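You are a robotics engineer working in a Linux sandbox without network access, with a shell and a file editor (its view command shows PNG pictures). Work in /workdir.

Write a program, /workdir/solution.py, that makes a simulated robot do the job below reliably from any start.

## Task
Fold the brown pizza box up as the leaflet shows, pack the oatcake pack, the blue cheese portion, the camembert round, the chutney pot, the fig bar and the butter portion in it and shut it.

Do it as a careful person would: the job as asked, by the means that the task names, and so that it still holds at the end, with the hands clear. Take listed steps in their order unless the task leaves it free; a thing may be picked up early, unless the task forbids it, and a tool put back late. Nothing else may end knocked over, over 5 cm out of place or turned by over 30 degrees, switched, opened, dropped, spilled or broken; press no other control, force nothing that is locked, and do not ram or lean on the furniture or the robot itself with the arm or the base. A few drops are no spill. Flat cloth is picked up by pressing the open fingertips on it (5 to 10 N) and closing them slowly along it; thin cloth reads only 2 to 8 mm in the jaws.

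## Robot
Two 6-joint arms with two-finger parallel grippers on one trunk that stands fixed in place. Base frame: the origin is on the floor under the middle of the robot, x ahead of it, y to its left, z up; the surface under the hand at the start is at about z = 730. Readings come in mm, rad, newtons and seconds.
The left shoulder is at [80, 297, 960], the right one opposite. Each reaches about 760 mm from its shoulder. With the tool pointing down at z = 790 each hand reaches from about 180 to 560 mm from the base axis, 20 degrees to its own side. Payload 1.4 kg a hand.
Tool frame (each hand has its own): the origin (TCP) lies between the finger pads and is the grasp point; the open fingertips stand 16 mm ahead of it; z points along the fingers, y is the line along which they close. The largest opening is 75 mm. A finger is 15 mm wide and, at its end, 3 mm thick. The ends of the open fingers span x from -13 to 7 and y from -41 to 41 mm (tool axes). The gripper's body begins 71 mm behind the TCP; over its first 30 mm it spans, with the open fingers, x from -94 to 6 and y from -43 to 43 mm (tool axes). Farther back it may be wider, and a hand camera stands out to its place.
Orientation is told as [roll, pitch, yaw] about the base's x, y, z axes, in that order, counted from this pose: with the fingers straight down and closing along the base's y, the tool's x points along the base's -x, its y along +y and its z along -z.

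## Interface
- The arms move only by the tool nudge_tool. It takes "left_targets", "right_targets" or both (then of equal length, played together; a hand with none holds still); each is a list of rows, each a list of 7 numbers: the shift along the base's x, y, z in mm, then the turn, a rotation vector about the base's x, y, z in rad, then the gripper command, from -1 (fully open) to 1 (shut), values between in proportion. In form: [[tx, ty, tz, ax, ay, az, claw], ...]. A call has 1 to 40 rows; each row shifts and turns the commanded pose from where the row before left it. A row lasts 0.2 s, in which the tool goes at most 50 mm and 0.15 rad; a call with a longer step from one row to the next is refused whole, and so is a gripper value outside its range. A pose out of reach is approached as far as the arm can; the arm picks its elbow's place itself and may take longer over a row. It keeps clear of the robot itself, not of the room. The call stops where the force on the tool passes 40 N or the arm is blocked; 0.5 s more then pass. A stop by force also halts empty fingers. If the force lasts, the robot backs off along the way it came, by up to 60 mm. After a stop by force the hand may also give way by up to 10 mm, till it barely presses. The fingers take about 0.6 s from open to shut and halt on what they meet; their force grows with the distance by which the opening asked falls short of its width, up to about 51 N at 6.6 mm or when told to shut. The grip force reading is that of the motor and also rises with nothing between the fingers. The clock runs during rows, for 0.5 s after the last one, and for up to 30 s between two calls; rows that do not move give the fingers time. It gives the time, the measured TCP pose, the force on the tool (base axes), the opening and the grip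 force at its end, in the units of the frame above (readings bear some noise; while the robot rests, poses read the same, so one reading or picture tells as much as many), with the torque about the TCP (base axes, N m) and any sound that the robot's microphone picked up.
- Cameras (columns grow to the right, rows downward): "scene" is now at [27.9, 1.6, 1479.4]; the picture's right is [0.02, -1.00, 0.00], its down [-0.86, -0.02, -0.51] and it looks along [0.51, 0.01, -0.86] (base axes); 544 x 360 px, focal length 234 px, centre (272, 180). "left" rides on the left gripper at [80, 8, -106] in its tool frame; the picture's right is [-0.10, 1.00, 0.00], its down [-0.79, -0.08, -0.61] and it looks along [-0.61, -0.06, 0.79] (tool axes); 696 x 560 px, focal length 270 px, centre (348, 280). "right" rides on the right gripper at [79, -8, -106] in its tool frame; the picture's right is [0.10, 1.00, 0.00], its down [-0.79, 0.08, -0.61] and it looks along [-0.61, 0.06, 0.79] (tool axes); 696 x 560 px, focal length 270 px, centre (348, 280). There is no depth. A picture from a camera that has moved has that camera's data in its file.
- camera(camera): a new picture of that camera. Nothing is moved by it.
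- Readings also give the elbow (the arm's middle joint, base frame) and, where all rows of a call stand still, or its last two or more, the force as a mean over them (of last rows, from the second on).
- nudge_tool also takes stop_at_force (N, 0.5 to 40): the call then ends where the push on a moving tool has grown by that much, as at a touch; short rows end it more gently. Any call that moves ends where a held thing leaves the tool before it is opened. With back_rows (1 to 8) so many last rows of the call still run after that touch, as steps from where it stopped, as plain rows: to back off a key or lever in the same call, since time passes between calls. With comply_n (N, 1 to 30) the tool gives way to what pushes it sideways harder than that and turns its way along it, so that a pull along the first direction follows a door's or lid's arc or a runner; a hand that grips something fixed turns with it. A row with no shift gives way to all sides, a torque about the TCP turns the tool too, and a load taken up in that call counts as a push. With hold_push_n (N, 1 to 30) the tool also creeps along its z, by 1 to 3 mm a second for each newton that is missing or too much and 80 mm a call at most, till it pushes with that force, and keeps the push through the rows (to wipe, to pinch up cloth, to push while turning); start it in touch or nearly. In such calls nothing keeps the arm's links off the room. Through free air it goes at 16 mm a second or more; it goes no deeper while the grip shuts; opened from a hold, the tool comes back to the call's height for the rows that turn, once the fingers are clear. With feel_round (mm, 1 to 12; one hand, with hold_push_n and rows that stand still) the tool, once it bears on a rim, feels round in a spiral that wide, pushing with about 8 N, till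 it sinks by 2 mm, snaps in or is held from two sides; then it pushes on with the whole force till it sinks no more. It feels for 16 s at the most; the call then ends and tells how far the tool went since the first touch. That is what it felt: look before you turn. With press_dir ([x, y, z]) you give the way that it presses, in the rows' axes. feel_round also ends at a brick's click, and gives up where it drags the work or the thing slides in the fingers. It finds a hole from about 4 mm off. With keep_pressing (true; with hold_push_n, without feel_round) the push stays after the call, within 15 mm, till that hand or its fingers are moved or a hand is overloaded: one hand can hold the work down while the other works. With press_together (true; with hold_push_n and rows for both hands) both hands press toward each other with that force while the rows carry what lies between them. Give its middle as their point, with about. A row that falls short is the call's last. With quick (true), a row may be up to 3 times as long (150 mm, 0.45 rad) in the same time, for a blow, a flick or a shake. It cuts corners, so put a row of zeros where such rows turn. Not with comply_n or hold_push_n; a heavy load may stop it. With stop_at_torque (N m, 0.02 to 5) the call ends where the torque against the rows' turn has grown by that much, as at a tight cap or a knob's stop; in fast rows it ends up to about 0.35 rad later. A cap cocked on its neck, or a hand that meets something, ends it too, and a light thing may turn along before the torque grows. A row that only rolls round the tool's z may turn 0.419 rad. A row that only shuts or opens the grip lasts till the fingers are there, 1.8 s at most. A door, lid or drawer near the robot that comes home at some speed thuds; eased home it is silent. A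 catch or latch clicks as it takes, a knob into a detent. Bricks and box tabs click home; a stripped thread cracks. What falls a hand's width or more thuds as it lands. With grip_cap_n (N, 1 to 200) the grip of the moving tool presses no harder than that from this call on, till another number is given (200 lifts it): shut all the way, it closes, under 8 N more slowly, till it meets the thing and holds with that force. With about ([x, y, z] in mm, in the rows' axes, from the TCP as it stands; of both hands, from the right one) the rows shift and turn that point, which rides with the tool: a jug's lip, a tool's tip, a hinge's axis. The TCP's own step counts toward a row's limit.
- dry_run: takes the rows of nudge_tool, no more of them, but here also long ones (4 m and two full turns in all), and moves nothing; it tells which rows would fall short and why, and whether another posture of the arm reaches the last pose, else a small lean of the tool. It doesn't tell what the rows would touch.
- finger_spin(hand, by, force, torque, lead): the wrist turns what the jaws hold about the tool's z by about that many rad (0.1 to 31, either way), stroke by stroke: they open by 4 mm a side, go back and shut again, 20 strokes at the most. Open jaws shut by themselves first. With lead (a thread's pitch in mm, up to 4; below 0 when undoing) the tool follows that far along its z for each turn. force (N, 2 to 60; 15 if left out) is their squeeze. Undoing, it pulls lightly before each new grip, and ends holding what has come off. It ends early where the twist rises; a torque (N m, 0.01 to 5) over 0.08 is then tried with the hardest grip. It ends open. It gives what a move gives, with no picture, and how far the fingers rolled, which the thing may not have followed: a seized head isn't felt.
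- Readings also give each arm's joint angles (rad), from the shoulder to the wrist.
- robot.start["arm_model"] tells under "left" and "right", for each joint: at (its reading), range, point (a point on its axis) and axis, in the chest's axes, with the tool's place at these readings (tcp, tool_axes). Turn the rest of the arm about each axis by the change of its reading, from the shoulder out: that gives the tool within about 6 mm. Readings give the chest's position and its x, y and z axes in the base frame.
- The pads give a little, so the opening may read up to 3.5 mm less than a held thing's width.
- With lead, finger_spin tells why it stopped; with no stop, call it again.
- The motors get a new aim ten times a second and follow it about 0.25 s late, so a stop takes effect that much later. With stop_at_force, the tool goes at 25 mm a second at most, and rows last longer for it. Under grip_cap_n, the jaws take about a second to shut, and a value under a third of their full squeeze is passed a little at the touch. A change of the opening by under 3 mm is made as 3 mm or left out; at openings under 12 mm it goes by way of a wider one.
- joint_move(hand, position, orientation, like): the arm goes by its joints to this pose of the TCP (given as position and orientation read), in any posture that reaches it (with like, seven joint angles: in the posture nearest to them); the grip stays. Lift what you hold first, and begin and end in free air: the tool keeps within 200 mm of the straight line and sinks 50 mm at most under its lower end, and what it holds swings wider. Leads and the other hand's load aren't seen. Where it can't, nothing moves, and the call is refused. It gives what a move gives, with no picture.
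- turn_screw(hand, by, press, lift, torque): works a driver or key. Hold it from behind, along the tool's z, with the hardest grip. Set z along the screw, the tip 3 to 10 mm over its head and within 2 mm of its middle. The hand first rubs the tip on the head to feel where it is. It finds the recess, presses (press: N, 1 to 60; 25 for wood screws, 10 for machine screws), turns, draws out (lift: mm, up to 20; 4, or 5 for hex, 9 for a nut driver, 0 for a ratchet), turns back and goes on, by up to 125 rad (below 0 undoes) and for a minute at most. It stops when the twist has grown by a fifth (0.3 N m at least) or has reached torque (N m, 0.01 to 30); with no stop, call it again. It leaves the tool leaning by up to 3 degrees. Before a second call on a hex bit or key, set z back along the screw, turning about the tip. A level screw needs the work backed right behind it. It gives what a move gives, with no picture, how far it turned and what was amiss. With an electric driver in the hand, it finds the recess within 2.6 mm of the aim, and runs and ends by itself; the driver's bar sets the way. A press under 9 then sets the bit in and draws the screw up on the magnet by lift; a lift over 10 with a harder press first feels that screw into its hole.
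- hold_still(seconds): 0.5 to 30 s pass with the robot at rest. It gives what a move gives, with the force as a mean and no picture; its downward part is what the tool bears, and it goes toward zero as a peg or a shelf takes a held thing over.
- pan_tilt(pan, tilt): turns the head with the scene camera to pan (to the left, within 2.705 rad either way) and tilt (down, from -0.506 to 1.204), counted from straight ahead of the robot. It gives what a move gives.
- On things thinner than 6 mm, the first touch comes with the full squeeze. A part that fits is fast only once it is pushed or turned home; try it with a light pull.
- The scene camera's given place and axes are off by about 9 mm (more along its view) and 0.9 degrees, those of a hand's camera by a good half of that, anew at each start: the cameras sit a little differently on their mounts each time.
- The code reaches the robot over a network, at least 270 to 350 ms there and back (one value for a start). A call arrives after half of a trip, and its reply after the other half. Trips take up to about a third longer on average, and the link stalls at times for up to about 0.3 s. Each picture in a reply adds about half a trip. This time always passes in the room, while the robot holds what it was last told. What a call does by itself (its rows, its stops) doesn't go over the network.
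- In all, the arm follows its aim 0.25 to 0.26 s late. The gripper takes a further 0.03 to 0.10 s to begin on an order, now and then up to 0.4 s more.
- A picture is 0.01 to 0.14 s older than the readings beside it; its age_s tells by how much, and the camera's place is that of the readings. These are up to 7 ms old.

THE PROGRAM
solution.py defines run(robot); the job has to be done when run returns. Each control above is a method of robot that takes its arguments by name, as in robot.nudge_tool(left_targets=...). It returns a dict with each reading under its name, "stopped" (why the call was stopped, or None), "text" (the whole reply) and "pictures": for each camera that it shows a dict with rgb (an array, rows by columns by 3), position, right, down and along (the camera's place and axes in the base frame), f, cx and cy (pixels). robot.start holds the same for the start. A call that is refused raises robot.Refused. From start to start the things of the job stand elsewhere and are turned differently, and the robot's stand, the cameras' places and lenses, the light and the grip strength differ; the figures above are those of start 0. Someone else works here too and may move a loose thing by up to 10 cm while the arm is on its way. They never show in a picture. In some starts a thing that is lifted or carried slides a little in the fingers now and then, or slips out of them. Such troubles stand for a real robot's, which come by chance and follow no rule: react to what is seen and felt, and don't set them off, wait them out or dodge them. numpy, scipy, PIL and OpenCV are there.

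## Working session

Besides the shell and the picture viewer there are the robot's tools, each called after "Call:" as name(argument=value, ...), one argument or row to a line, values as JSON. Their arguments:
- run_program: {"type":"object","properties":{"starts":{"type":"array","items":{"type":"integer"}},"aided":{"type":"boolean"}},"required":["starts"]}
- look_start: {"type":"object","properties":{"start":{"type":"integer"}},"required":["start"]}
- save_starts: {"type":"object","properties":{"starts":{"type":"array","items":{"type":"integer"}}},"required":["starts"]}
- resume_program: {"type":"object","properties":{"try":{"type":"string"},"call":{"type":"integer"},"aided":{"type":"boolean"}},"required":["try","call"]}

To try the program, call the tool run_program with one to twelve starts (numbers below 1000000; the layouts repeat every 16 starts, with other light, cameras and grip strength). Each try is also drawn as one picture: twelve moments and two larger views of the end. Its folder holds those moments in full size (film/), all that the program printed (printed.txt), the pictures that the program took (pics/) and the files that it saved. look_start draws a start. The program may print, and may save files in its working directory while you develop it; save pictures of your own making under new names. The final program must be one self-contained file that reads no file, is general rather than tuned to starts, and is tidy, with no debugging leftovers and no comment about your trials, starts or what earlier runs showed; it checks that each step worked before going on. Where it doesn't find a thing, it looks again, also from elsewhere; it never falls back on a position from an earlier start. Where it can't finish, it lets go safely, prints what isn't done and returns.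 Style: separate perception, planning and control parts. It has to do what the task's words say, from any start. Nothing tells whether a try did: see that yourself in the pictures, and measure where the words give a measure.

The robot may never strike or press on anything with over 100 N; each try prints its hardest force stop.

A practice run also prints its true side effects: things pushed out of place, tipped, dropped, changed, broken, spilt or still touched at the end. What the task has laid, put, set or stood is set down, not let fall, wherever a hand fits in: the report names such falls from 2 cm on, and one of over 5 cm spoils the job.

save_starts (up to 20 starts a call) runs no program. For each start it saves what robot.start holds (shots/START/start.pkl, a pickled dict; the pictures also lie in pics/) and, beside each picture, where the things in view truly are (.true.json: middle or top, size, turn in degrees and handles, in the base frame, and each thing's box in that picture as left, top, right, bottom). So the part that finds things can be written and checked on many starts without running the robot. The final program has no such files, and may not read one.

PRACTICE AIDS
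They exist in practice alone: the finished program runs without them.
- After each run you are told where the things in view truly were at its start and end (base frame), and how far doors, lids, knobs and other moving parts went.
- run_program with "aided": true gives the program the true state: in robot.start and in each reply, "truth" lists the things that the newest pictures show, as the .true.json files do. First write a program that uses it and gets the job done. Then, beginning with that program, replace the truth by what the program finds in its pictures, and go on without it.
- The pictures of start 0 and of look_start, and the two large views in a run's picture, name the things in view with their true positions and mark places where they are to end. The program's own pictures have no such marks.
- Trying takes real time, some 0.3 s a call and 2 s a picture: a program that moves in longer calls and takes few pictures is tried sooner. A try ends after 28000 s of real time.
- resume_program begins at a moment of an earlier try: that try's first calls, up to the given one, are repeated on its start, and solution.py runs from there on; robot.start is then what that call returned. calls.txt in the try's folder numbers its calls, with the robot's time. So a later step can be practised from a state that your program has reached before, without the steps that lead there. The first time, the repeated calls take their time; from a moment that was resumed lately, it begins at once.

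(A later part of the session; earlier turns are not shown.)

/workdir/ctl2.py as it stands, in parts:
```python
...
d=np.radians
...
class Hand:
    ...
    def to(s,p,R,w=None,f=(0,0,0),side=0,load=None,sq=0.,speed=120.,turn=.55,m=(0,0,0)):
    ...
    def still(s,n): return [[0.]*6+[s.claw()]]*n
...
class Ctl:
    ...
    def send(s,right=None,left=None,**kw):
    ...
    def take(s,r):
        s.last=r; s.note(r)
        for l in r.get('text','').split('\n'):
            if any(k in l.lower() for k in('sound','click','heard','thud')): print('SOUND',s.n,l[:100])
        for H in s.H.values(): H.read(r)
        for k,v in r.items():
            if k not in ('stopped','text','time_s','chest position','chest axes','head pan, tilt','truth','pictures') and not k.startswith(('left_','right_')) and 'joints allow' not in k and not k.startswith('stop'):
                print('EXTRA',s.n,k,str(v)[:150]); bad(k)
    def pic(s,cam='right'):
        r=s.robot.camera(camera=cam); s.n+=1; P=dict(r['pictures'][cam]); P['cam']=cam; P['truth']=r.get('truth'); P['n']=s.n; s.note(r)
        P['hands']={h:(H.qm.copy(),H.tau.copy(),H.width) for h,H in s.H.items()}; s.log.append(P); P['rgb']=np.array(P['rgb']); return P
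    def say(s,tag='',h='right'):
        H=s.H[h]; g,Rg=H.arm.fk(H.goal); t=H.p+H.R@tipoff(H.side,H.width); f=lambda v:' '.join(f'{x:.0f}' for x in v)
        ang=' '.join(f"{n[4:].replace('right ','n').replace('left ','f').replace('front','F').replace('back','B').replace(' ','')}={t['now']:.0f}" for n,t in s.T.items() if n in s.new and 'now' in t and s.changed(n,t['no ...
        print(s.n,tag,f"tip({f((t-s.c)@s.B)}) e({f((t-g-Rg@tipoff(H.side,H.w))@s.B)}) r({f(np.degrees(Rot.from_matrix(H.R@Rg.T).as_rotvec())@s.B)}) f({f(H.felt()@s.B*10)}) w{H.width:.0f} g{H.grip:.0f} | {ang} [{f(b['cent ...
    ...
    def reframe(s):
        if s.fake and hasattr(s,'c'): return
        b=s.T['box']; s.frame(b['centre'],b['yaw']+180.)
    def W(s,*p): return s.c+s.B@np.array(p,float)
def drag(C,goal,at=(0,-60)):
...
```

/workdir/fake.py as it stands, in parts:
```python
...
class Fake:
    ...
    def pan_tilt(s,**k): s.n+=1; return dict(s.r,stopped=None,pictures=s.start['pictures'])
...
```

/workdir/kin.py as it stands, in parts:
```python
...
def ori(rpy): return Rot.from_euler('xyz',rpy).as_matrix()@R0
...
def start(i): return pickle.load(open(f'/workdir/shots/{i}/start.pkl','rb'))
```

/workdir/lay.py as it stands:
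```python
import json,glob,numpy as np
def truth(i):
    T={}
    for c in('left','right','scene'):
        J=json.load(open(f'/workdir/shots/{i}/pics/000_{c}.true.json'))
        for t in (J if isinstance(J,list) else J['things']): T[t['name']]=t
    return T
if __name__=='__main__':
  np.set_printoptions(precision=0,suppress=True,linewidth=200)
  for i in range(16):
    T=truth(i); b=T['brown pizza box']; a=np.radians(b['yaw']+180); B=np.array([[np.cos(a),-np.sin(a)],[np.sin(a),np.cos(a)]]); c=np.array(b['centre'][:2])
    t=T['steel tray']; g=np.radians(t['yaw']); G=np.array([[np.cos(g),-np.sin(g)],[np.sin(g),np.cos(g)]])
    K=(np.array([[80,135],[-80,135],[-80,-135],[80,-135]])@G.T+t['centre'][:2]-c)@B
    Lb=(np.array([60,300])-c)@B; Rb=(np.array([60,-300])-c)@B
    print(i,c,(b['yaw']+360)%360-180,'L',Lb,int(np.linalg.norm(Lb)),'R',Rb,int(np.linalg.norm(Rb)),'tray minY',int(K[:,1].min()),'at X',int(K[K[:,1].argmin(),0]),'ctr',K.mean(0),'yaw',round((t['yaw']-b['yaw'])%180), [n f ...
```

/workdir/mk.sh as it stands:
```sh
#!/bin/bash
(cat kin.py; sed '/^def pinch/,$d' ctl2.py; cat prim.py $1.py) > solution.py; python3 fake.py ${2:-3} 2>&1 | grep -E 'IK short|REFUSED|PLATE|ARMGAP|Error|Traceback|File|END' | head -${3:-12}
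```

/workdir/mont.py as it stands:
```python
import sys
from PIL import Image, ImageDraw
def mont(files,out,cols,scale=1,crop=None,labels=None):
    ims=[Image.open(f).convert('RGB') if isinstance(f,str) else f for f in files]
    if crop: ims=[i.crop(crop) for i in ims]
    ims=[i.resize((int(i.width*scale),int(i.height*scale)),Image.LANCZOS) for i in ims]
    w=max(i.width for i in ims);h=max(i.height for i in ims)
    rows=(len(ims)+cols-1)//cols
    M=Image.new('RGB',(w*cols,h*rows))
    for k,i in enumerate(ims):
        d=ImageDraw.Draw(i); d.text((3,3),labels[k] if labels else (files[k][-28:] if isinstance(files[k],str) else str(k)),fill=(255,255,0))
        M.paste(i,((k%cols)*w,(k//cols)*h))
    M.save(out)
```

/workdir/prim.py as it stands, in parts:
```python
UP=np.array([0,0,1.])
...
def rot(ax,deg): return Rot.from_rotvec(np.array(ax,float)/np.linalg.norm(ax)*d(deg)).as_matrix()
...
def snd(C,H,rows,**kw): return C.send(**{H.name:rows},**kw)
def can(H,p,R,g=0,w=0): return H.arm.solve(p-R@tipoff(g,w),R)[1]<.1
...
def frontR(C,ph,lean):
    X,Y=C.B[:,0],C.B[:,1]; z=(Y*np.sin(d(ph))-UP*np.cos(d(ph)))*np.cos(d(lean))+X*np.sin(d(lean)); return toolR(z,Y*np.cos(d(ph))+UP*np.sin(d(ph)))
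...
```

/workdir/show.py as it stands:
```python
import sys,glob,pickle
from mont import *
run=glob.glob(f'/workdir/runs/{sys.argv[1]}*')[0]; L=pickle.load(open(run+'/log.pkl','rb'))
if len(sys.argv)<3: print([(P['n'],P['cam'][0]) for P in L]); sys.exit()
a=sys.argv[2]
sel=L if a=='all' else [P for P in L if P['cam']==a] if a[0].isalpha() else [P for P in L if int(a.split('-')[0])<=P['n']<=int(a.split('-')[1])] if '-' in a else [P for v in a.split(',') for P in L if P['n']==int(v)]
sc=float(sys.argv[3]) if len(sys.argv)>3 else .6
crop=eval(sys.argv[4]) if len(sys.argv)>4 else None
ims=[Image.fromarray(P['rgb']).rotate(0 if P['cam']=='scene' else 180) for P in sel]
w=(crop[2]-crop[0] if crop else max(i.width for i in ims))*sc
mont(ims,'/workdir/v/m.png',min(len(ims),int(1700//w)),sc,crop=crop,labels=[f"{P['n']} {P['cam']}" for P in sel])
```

```bash
cd /workdir; python3 - <<'E'
from mont import *
mont([f'shots/{i}/pics/000_scene.png' for i in range(16)],'v/m.png',4,0.85)
E
ls shots/0/pics; python3 -c "
import pickle
s=pickle.load(open('/workdir/shots/0/start.pkl','rb'))
print(s.keys()); print({k:v for k,v in s['pictures']['right'].items() if k!='rgb'}); print(s['text'][:3000])"; cat shots/0/pics/000_scene.true.json | head -c 2500
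```

```text
000_left.json
000_left.png
000_left.true.json
000_right.json
000_right.png
000_right.true.json
000_scene.json
000_scene.png
000_scene.true.json
dict_keys(['stopped', 'text', 'time_s', 'left_position', 'left_orientation', 'left_ft_force', 'left_moment', 'left_gripper_width', 'left_gripper_force', 'left_joint angles', 'left_elbow', 'right_position', 'right_orientation', 'right_ft_force', 'right_moment', 'right_gripper_width', 'right_gripper_force', 'right_joint angles', 'right_elbow', 'chest position', 'chest axes', 'head pan, tilt', 'pictures', 'arm_model'])
{'position': array([ 237. , -107.3, 1048.6]), 'right': array([-0.1099,  0.9939,  0.0093]), 'down': array([0.7874, 0.0814, 0.611 ]), 'along': array([ 0.6065,  0.0745, -0.7916]), 'f': 269.5, 'cx': 348.0, 'cy': 280.0, 'age_s': 0.029}
time_s: 0.0
left_position: [393.3, 248.0, 942.4]
left_orientation: [-0.01, 0.002, -0.004]
left_ft_force: [0.3, 0.0, 0.0]
left_moment: [0.01, 0.01, -0.03]
left_gripper_width: 74.9
left_gripper_force: 0.1
left_joint angles: [0.133, 0.426, 0.0, 1.456, 1.26, 1.56, 0.129]
left_elbow: [187.8, 283.1, 1200.0]
right_position: [316.7, -96.9, 942.7]
right_orientation: [0.011, 0.002, 0.012]
right_ft_force: [1.3, 0.5, 0.2]
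right_moment: [-0.02, 0.03, -0.01]
right_gripper_width: 74.9
right_gripper_force: 0.0
right_joint angles: [0.59, 0.353, 0.0, 1.557, 1.227, 1.56, 0.578]
right_elbow: [151.9, -238.1, 1208.1]
chest position: [-0.0, -0.1, 959.9]
chest axes: [[1.0, 0.0, 0.0], [0.0, 1.0, 0.0], [0.0, 0.0, 1.0]]
head pan, tilt: [0.021, 1.035]
{"time_s": 0.0, "things": [{"name": "brown pizza box", "centre": [495.0, -238.0, 731.0], "size": [188.0, 198.0, 3.0], "yaw": 177.0, "tilt": 0, "foot_top_z": [730.0, 733.0], "box": [314, 157, 371, 202]}, {"name": "oatcake pack", "centre": [366.0, 187.0, 743.0], "size": [44.0, 54.0, 18.0], "yaw": -81.0, "tilt": 0, "foot_top_z": [734.0, 752.0], "box": [214, 194, 228, 211]}, {"name": "brown pizza box inside", "top": [495.0, -240.0, 733.0], "size": [161.0, 161.0], "yaw": 177.0}, {"name": "blue cheese portion", "centre": [378.0, 112.0, 742.0], "size": [40.0, 52.0, 17.0], "yaw": -81.0, "tilt": 0, "foot_top_z": [734.0, 751.0], "box": [237, 192, 250, 209]}, {"name": "camembert round", "centre": [450.0, 201.0, 743.0], "size": [44.0, 44.0, 18.0], "yaw": -81.0, "tilt": 0, "foot_top_z": [734.0, 752.0], "box": [214, 175, 227, 188]}, {"name": "chutney pot", "centre": [462.0, 127.0, 743.0], "size": [42.0, 42.0, 18.0], "yaw": -81.0, "tilt": 0, "foot_top_z": [734.0, 752.0], "box": [236, 173, 248, 185]}, {"name": "fig bar", "centre": [534.0, 216.0, 742.0], "size": [30.0, 55.0, 17.0], "yaw": -81.0, "tilt": 0, "foot_top_z": [734.0, 751.0], "box": [216, 155, 225, 170]}, {"name": "butter portion", "centre": [546.0, 141.0, 742.0], "size": [34.0, 42.0, 16.0], "yaw": -81.0, "tilt": 0, "foot_top_z": [734.0, 750.0], "box": [236, 154, 246, 166]}, {"name": "brown pizza box right front ear", "centre": [382.0, -108.0, 731.0], "handles": [[388.0, -85.0, 731.0]], "moves": "turns", "axis": [1.0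, -0.05, 0.0], "pivot": [380.0, -137.0, 731.0], "now": -0.0, "shut_open": [90.0, 0.0], "box": [298, 197, 315, 210]}, {"name": "steel tray", "centre": [456.0, 164.0, 736.0], "size": [160.0, 270.0, 12.0], "yaw": -81.0, "tilt": 0, "foot_top_z": [730.0, 742.0], "box": [209, 149, 256, 218]}, {"name": "brown pizza box right side", "centre": [376.0, -233.0, 731.0], "moves": "turns", "axis": [0.05, 1.0, 0.0], "pivot": [401.0, -234.0, 731.0], "now": 0.0, "shut_open": [90.0, 0.0], "box": [315, 197, 372, 215]}, {"name": "brown pizza box front wall", "centre": [501.0, -114.0, 731.0], "moves": "turns", "axis": [1.0, -0.05, 0.0], "pivot": [500.0, -139.0, 731.0], "now": -0.0, "shut_open": [90.0, 0.0], "box": [300, 162, 314, 198]}, {"name": "brown pizza box wall top", "centre": [502.0, -87.0, 731.0], "moves": "turns", "axis": [1.0, -0.05, 0.0], "pivot": [502.0, -90.0, 731.0], "now": -0.0, "shut_open": [90.0, 0.0]}, {"name": "brown pizza box inner wall", "centre": [503.0, -59.0, 731.0], "handles": [[504.0, -43.0, 731.
```

View /workdir/v/m.png

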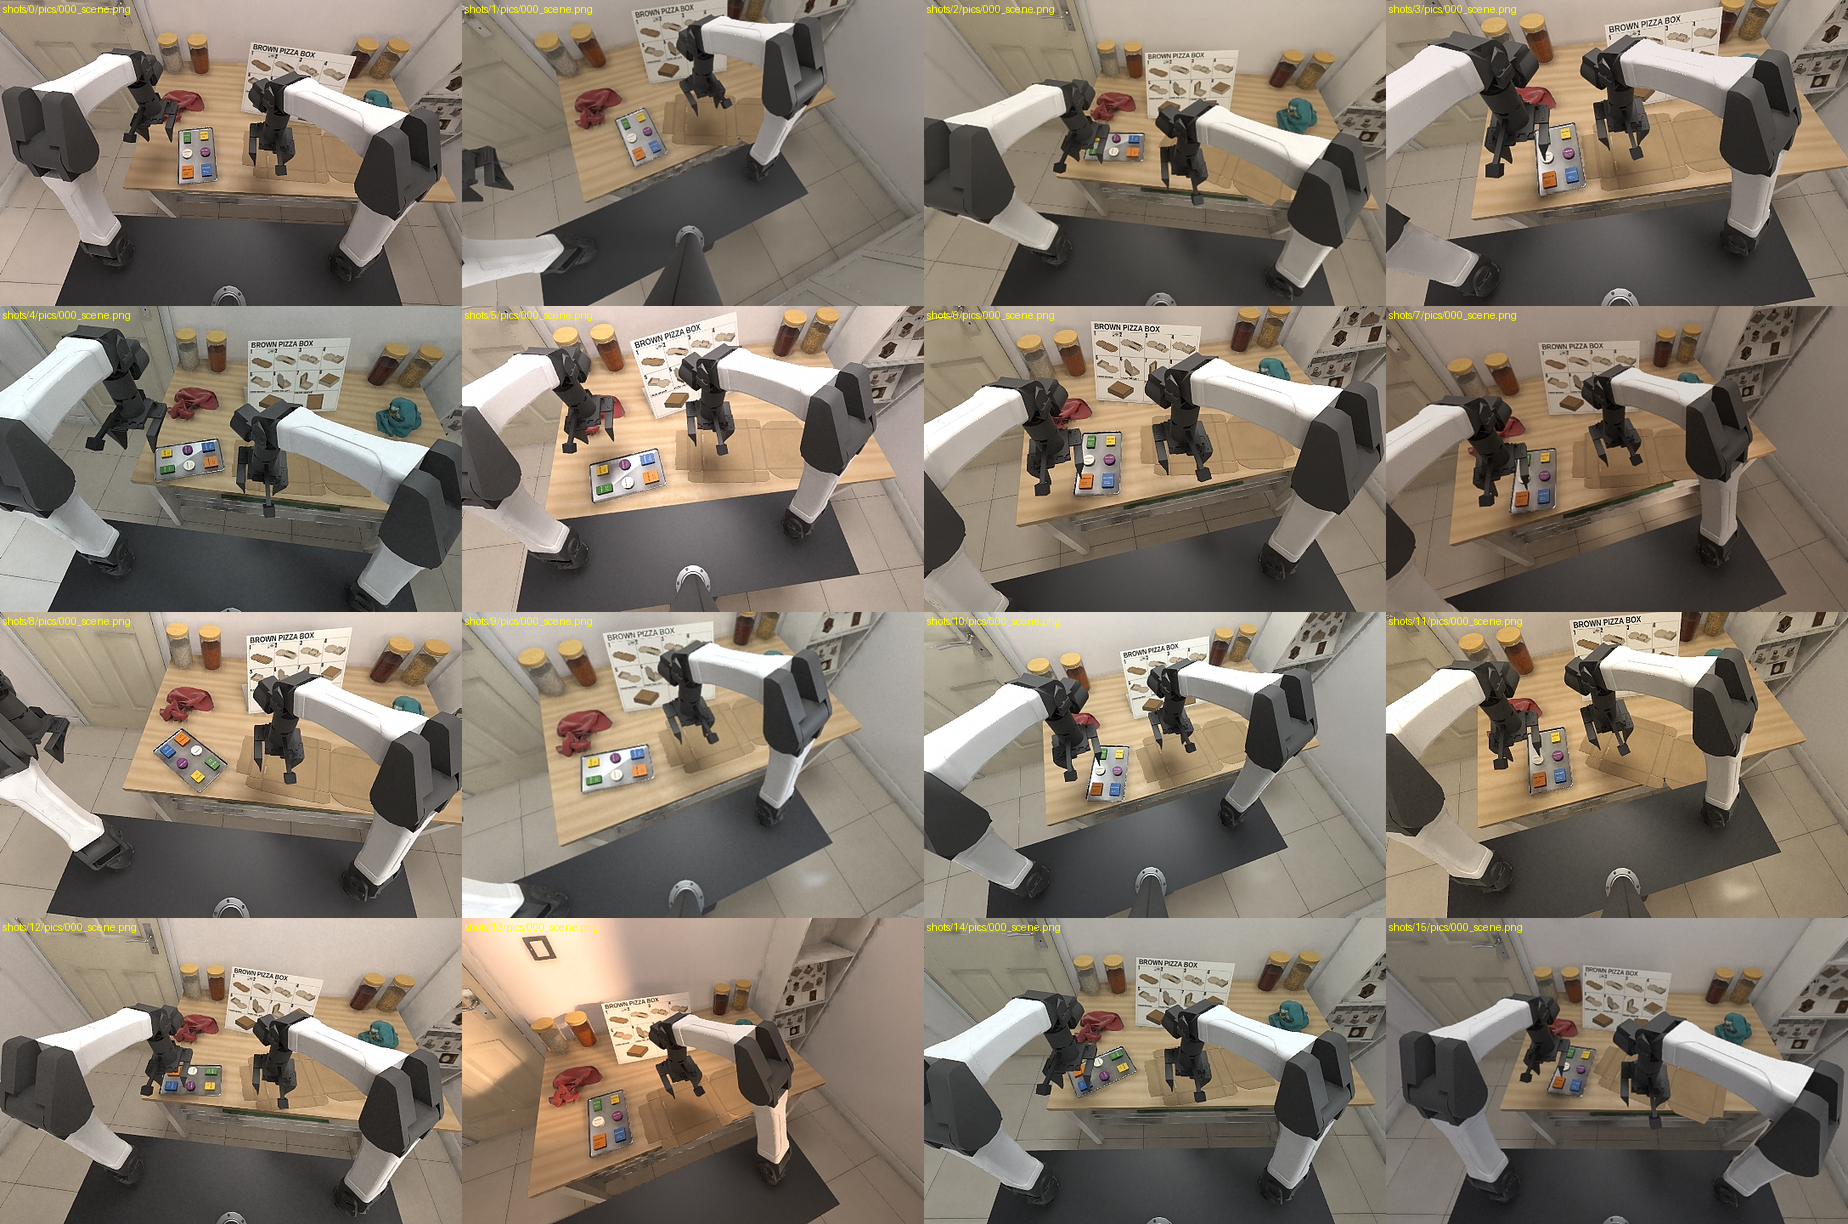

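```bash
cd /workdir; for r in 037 041 046 047 048 049 050; do echo $r; python3 show.py $r; done; python3 - <<'E'
import pickle
from mont import *
def get(r,n):
    L=pickle.load(open(f'runs/{r}_start3/log.pkl','rb')); P=min(L,key=lambda P:abs(P['n']-n)); return Image.fromarray(P['rgb']).rotate(180),f"{r} {P['n']}"
S=[get('037',13),get('037',50),get('041',73),get('041',95),get('047',160),get('049',294)]
mont([s[0] for s in S],'v/m.png',3,.9,labels=[s[1] for s in S])
E
```

```text
037
[(10, 'r'), (13, 'r'), (17, 'r'), (20, 'r'), (23, 'r'), (25, 'r'), (28, 'r'), (33, 'r'), (36, 'r'), (40, 'r'), (43, 'r'), (47, 'r'), (50, 'r'), (53, 'r'), (55, 'r'), (58, 'r'), (63, 'r'), (65, 'r'), (68, 'r'), (70, 'r'), (75, 'r'), (77, 'r'), (80, 'r'), (82, 'r')]
041
[(53, 'r'), (55, 'r'), (58, 'r'), (63, 'r'), (65, 'r'), (68, 'r'), (70, 'r'), (75, 'r'), (77, 'r'), (80, 'r'), (82, 'r'), (89, 'r'), (92, 'r'), (96, 'r'), (99, 'r'), (102, 'r'), (107, 'r'), (109, 'r'), (111, 'r'), (113, 'r'), (115, 'r'), (117, 'r'), (119, 'r'), (121, 'r')]
046
[(117, 'r'), (118, 'r'), (120, 'r'), (122, 'r'), (124, 'r'), (126, 'r'), (128, 'r'), (130, 'r'), (132, 'r'), (134, 'r'), (136, 'r'), (138, 'r'), (140, 'r'), (142, 'r'), (144, 'r'), (146, 'r'), (148, 'r'), (150, 'r')]
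047
[(150, 'r'), (152, 'r'), (161, 'r'), (163, 'r'), (167, 'r'), (170, 'r'), (175, 'r'), (178, 'r'), (181, 'r'), (183, 'r'), (186, 'r'), (191, 'r'), (195, 'r'), (199, 'r'), (203, 'r'), (207, 'r'), (210, 'r'), (215, 'r'), (218, 'r'), (223, 'r'), (226, 'r'), (229, 'r'), (231, 'r'), (234, 'r'), (239, 'r'), (243, 'r'), (248, 'r'), (252, 'r'), (257, 'r'), (261, 'r'), (266, 'r'), (269, 'r'), (272, 'r'), (274, 'r'), (277, 'r')]
048
[(269, 'r'), (273, 'r'), (275, 'r'), (278, 'r'), (286, 'l'), (288, 'r'), (290, 'r'), (292, 'r'), (295, 'r'), (297, 'r'), (299, 'r'), (301, 'r'), (303, 'r'), (305, 'r'), (307, 'r'), (310, 'l'), (312, 'l'), (314, 'l'), (316, 'l'), (319, 'l'), (321, 'l'), (322, 'r'), (324, 'l'), (325, 'r')]
049
[(278, 'r'), (285, 'r'), (287, 'r'), (290, 'r'), (298, 'l'), (300, 'r'), (302, 'r'), (304, 'r'), (307, 'r'), (309, 'l'), (313, 'r'), (315, 'r'), (317, 'r'), (319, 'r'), (321, 'r'), (323, 'r')]
050
[(307, 'r'), (311, 'r'), (313, 'r'), (315, 'r'), (317, 'l'), (319, 'r'), (321, 'r'), (323, 'r'), (325, 'l'), (327, 'l'), (329, 'l'), (331, 'l'), (333, 'l'), (335, 'l'), (337, 'l'), (340, 'l'), (341, 'r'), (343, 'l'), (344, 'r')]
```

View /workdir/v/m.png

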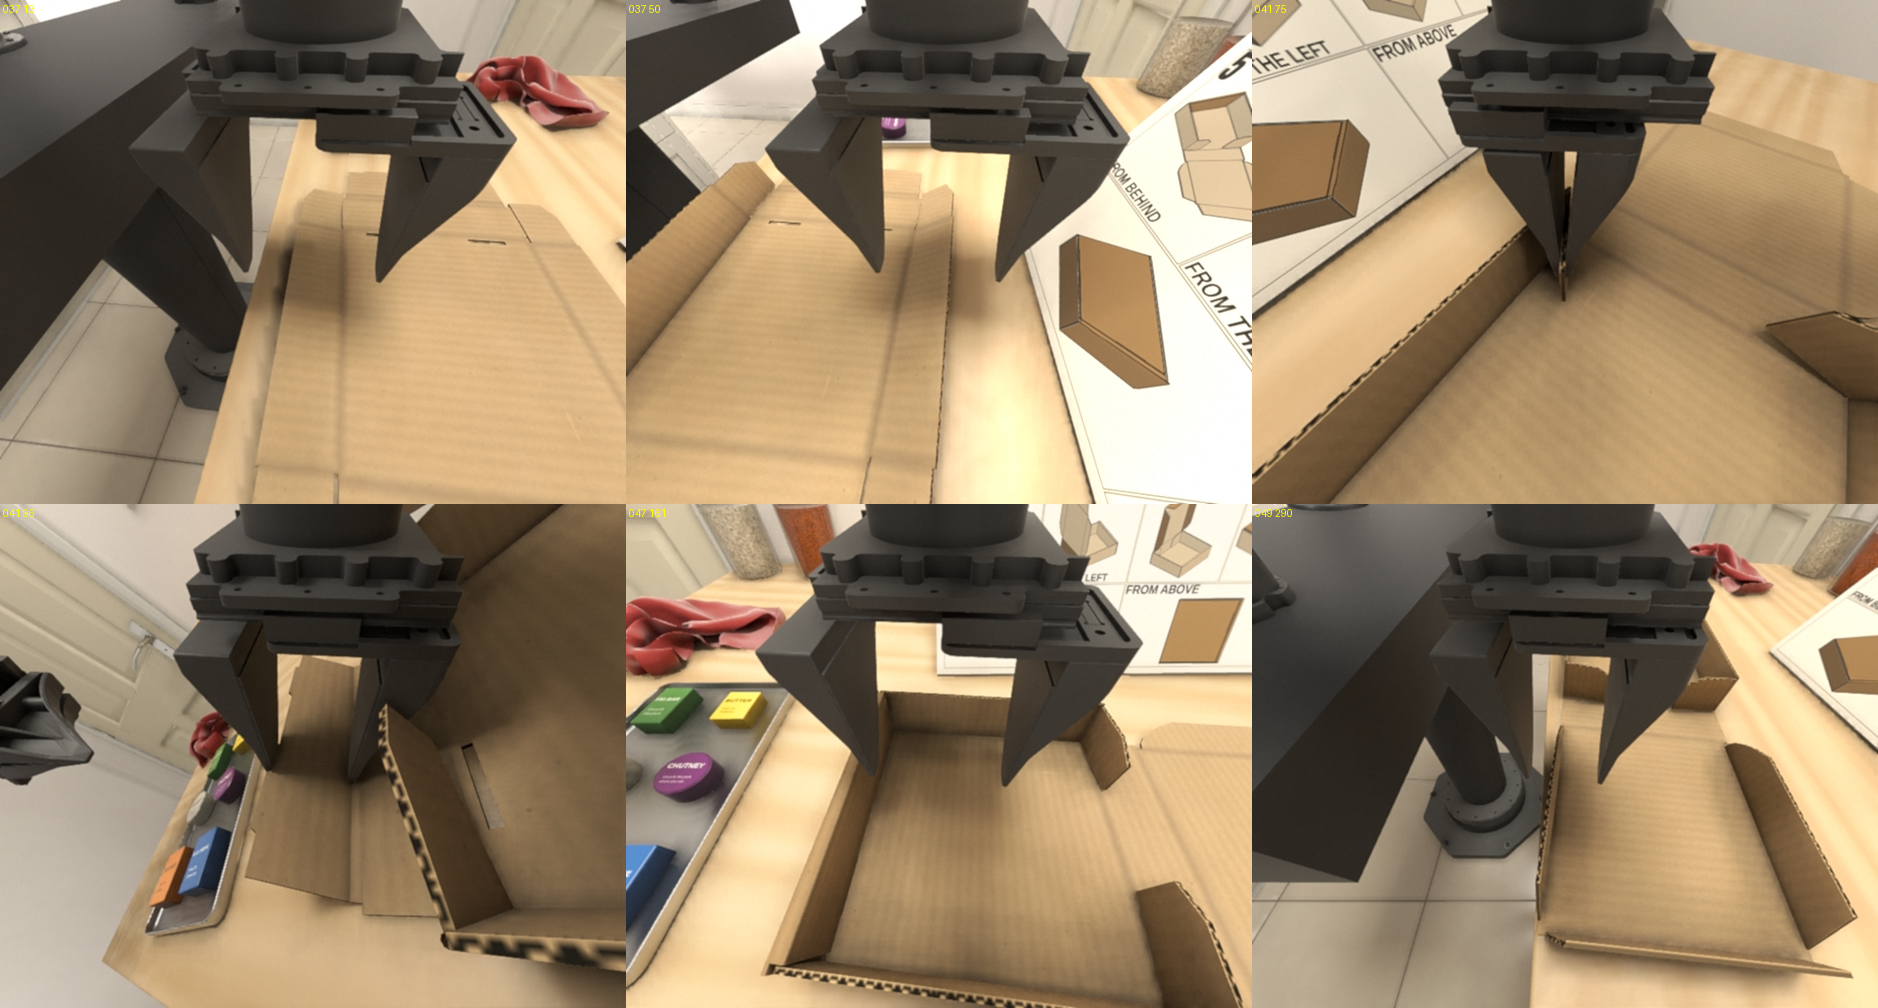

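```bash
cd /workdir
cat > e33.py <<'E'
def reach(H,p,R,w=0):
    r=p-H.arm.pt[0]; ax=np.cross(r,UP)
    for t in [0]+[s*k for k in range(4,60,4) for s in(1,-1)]:
        if can(H,p,rot(ax,t)@R) and (t==0 or can(H,p,rot(ax,t+3*np.sign(t))@R)): return rot(ax,t+3*np.sign(t))@R
    print('no reach',p); return R
def radial(H,p): r=p-H.arm.pt[0]; return ori([0,0,np.arctan2(r[1],r[0])])
def look(C,H,p,R):
    snd(C,H,H.to(p,reach(H,p,R),75,speed=220,turn=.7)+H.still(2)); C.pic(H.name)
def run(robot):
    C=Ctl(robot); H,L=C.Rt,C.L; C.reframe(); W=C.W
    C.send(H.to(np.array([250,-580,980.]),ori(d([0,0,-50])),speed=220,turn=.7),left=L.to(np.array([300,400,980.]),ori(d([0,0,20])),speed=220))
    C.take(robot.pan_tilt(pan=-.3,tilt=1.05)); C.n+=1; C.pic('scene')
    look(C,H,np.array([380,-270,1000.]),ori(d([0,0,0]))); C.reframe()
    look(C,H,W(-20,-150,130),ori(d([0,0,70]))); look(C,H,W(-20,-60,110),ori(d([0,0,-30])))
    look(C,L,np.array([370,130,960.]),ori(d([0,0,-20]))); C.pic('scene')
    c0=C.c.copy(); y0=np.degrees(np.arctan2(C.B[1,0],C.B[0,0])); goal=np.array([max(c0[0]-75,420),min(-185,c0[1]-15),730])
    at=lambda k,v:c0+(goal-c0)*k+rot(UP,y0*(1-k))@v
    a,b=np.array([-10,125,3.]),np.array([30,-190,3.])
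    Rl=lambda k:reach(L,at(k,a),radial(L,at(k,a))); Rr=lambda k:reach(H,at(k,b),radial(H,at(k,b)))
    C.send(H.to(at(0,b)+UP*60,reach(H,at(0,b)+UP*60,radial(H,at(0,b))),20,speed=200,turn=.7),left=L.to(at(0,a)+UP*70,reach(L,at(0,a)+UP*70,Rl(0)),20,speed=200,turn=.7))
    C.send(H.to(at(0,b)+UP*5,Rr(0),speed=60)+H.to(at(0,b),Rr(0),f=-10*UP),left=L.to(at(0,a)+UP*5,Rl(0),speed=60)+L.to(at(0,a),Rl(0),f=-7*UP))
    n=16; r1=[];r2=[]; u=lambda v:v/np.linalg.norm(v)
    S=lambda A,B,k:Rot.from_rotvec(Rot.from_matrix(B@A.T).as_rotvec()*k).as_matrix()@A
    A0,A1,B0,B1=Rl(0),Rl(1),Rr(0),Rr(1)
    for k in np.arange(1,n+1)/n:
        r1+=H.to(at(k,b),S(B0,B1,k),f=-10*UP+min(1,k*5)*4*u(at(k,b)-at(k-.05,b)),speed=300); r2+=L.to(at(k,a),S(A0,A1,k),f=-7*UP+min(1,k*5)*2.8*u(at(k,a)-at(k-.05,a)),speed=300)
    C.send(r1+H.still(2),left=r2+L.still(2)); C.send(H.to(at(1,b),B1)+H.to(at(1,b)+UP*70,B1),left=L.to(at(1,a),A1)+L.to(at(1,a)+UP*70,reach(L,at(1,a)+UP*70,A1)))
    C.pic(); C.reframe(); print('from',c0,y0,'goal',goal); C.say('dragged')
    C.send(left=L.to(np.array([350,200,930.]),ori(d([0,0,-20])),speed=220))
    X,Y=C.B[:,0],C.B[:,1]
    for p,R in(((0,-20,80),ori(d([0,0,0]))),((70,-20,70),rot(-Y,35)@ori(d([0,0,85]))),((-70,-20,70),rot(Y,25)@ori(d([0,0,85]))),((-10,-250,70),rot(-X,30)@ori(d([0,0,0]))),((-20,-250,80),ori(d([0,0,-85]))),((-25,120,70),rot(X,30)@ori(d([0,0,0])))): look(C,H,W(*p),R)
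    C.send(H.to(np.array([300,-480,900.]),ori(d([0,0,-30])),speed=220,turn=.7))
    for p,R in(((0,150,110),ori(d([0,0,-50]))),((-10,100,70),frontR(C,0,22)),((0,180,70),frontR(C,-40,10)),((-30,120,70),ori(d([0,0,-110])))): look(C,L,W(*p),R)
    t=np.array(C.T['steel tray']['centre']); look(C,L,t+[-20,0,130],radial(L,t)); look(C,L,t+[-20,40,60],radial(L,t))
E
./mk.sh e33 3; for i in 1 2 9 11; do python3 fake.py $i 2>&1 | grep -E 'IK short|REFUSED|PLATE|ARMGAP|Error|no reach|END'; done
```

```text
END 43 69.79999999999998
    os.makedirs('/tmp/fake',exist_ok=True); os.chdir('/tmp/fake'); F=Fake(int(sys.argv[1])); runpy.run_path('/workdir/solution.py')['run'](F); print('END',F.n,F.t)
KeyError: 'steel tray'
END 43 70.39999999999999
    os.makedirs('/tmp/fake',exist_ok=True); os.chdir('/tmp/fake'); F=Fake(int(sys.argv[1])); runpy.run_path('/workdir/solution.py')['run'](F); print('END',F.n,F.t)
KeyError: 'steel tray'
END 43 69.19999999999999
```

```bash
cd /workdir; python3 - <<'E'
from lay import truth
for i in range(16): print(i,[n for n in truth(i) if 'pizza' not in n and n.split()[0] not in('oatcake','blue','camembert','chutney','fig','butter')],[truth(i)[n]['centre'] for n in truth(i) if 'tray' in n])
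E
sed -i "s/t=np.array(C.T\['steel tray'\]\['centre'\])/t=(np.array(C.T['camembert round']['centre'])+C.T['chutney pot']['centre'])\/2/" e33.py; ./mk.sh e33 1
```

```text
0 ['steel tray'] [[456.0, 164.0, 736.0]]
1 [] []
2 ['steel tray'] [[520.0, 265.0, 736.0]]
3 ['steel tray'] [[425.0, 154.0, 736.0]]
4 ['steel tray'] [[465.0, 235.0, 736.0]]
5 ['steel tray'] [[330.0, 200.0, 736.0]]
6 ['steel tray'] [[522.0, 101.0, 736.0]]
7 ['steel tray'] [[508.0, 146.0, 736.0]]
8 [] []
9 [] []
10 ['steel tray'] [[399.0, 62.0, 736.0]]
11 ['steel tray'] [[440.0, 163.0, 736.0]]
12 ['steel tray'] [[455.0, 236.0, 736.0]]
13 [] []
14 ['steel tray'] [[516.0, 238.0, 736.0]]
15 ['steel tray'] [[542.0, 206.0, 736.0]]
END 43 68.6
```

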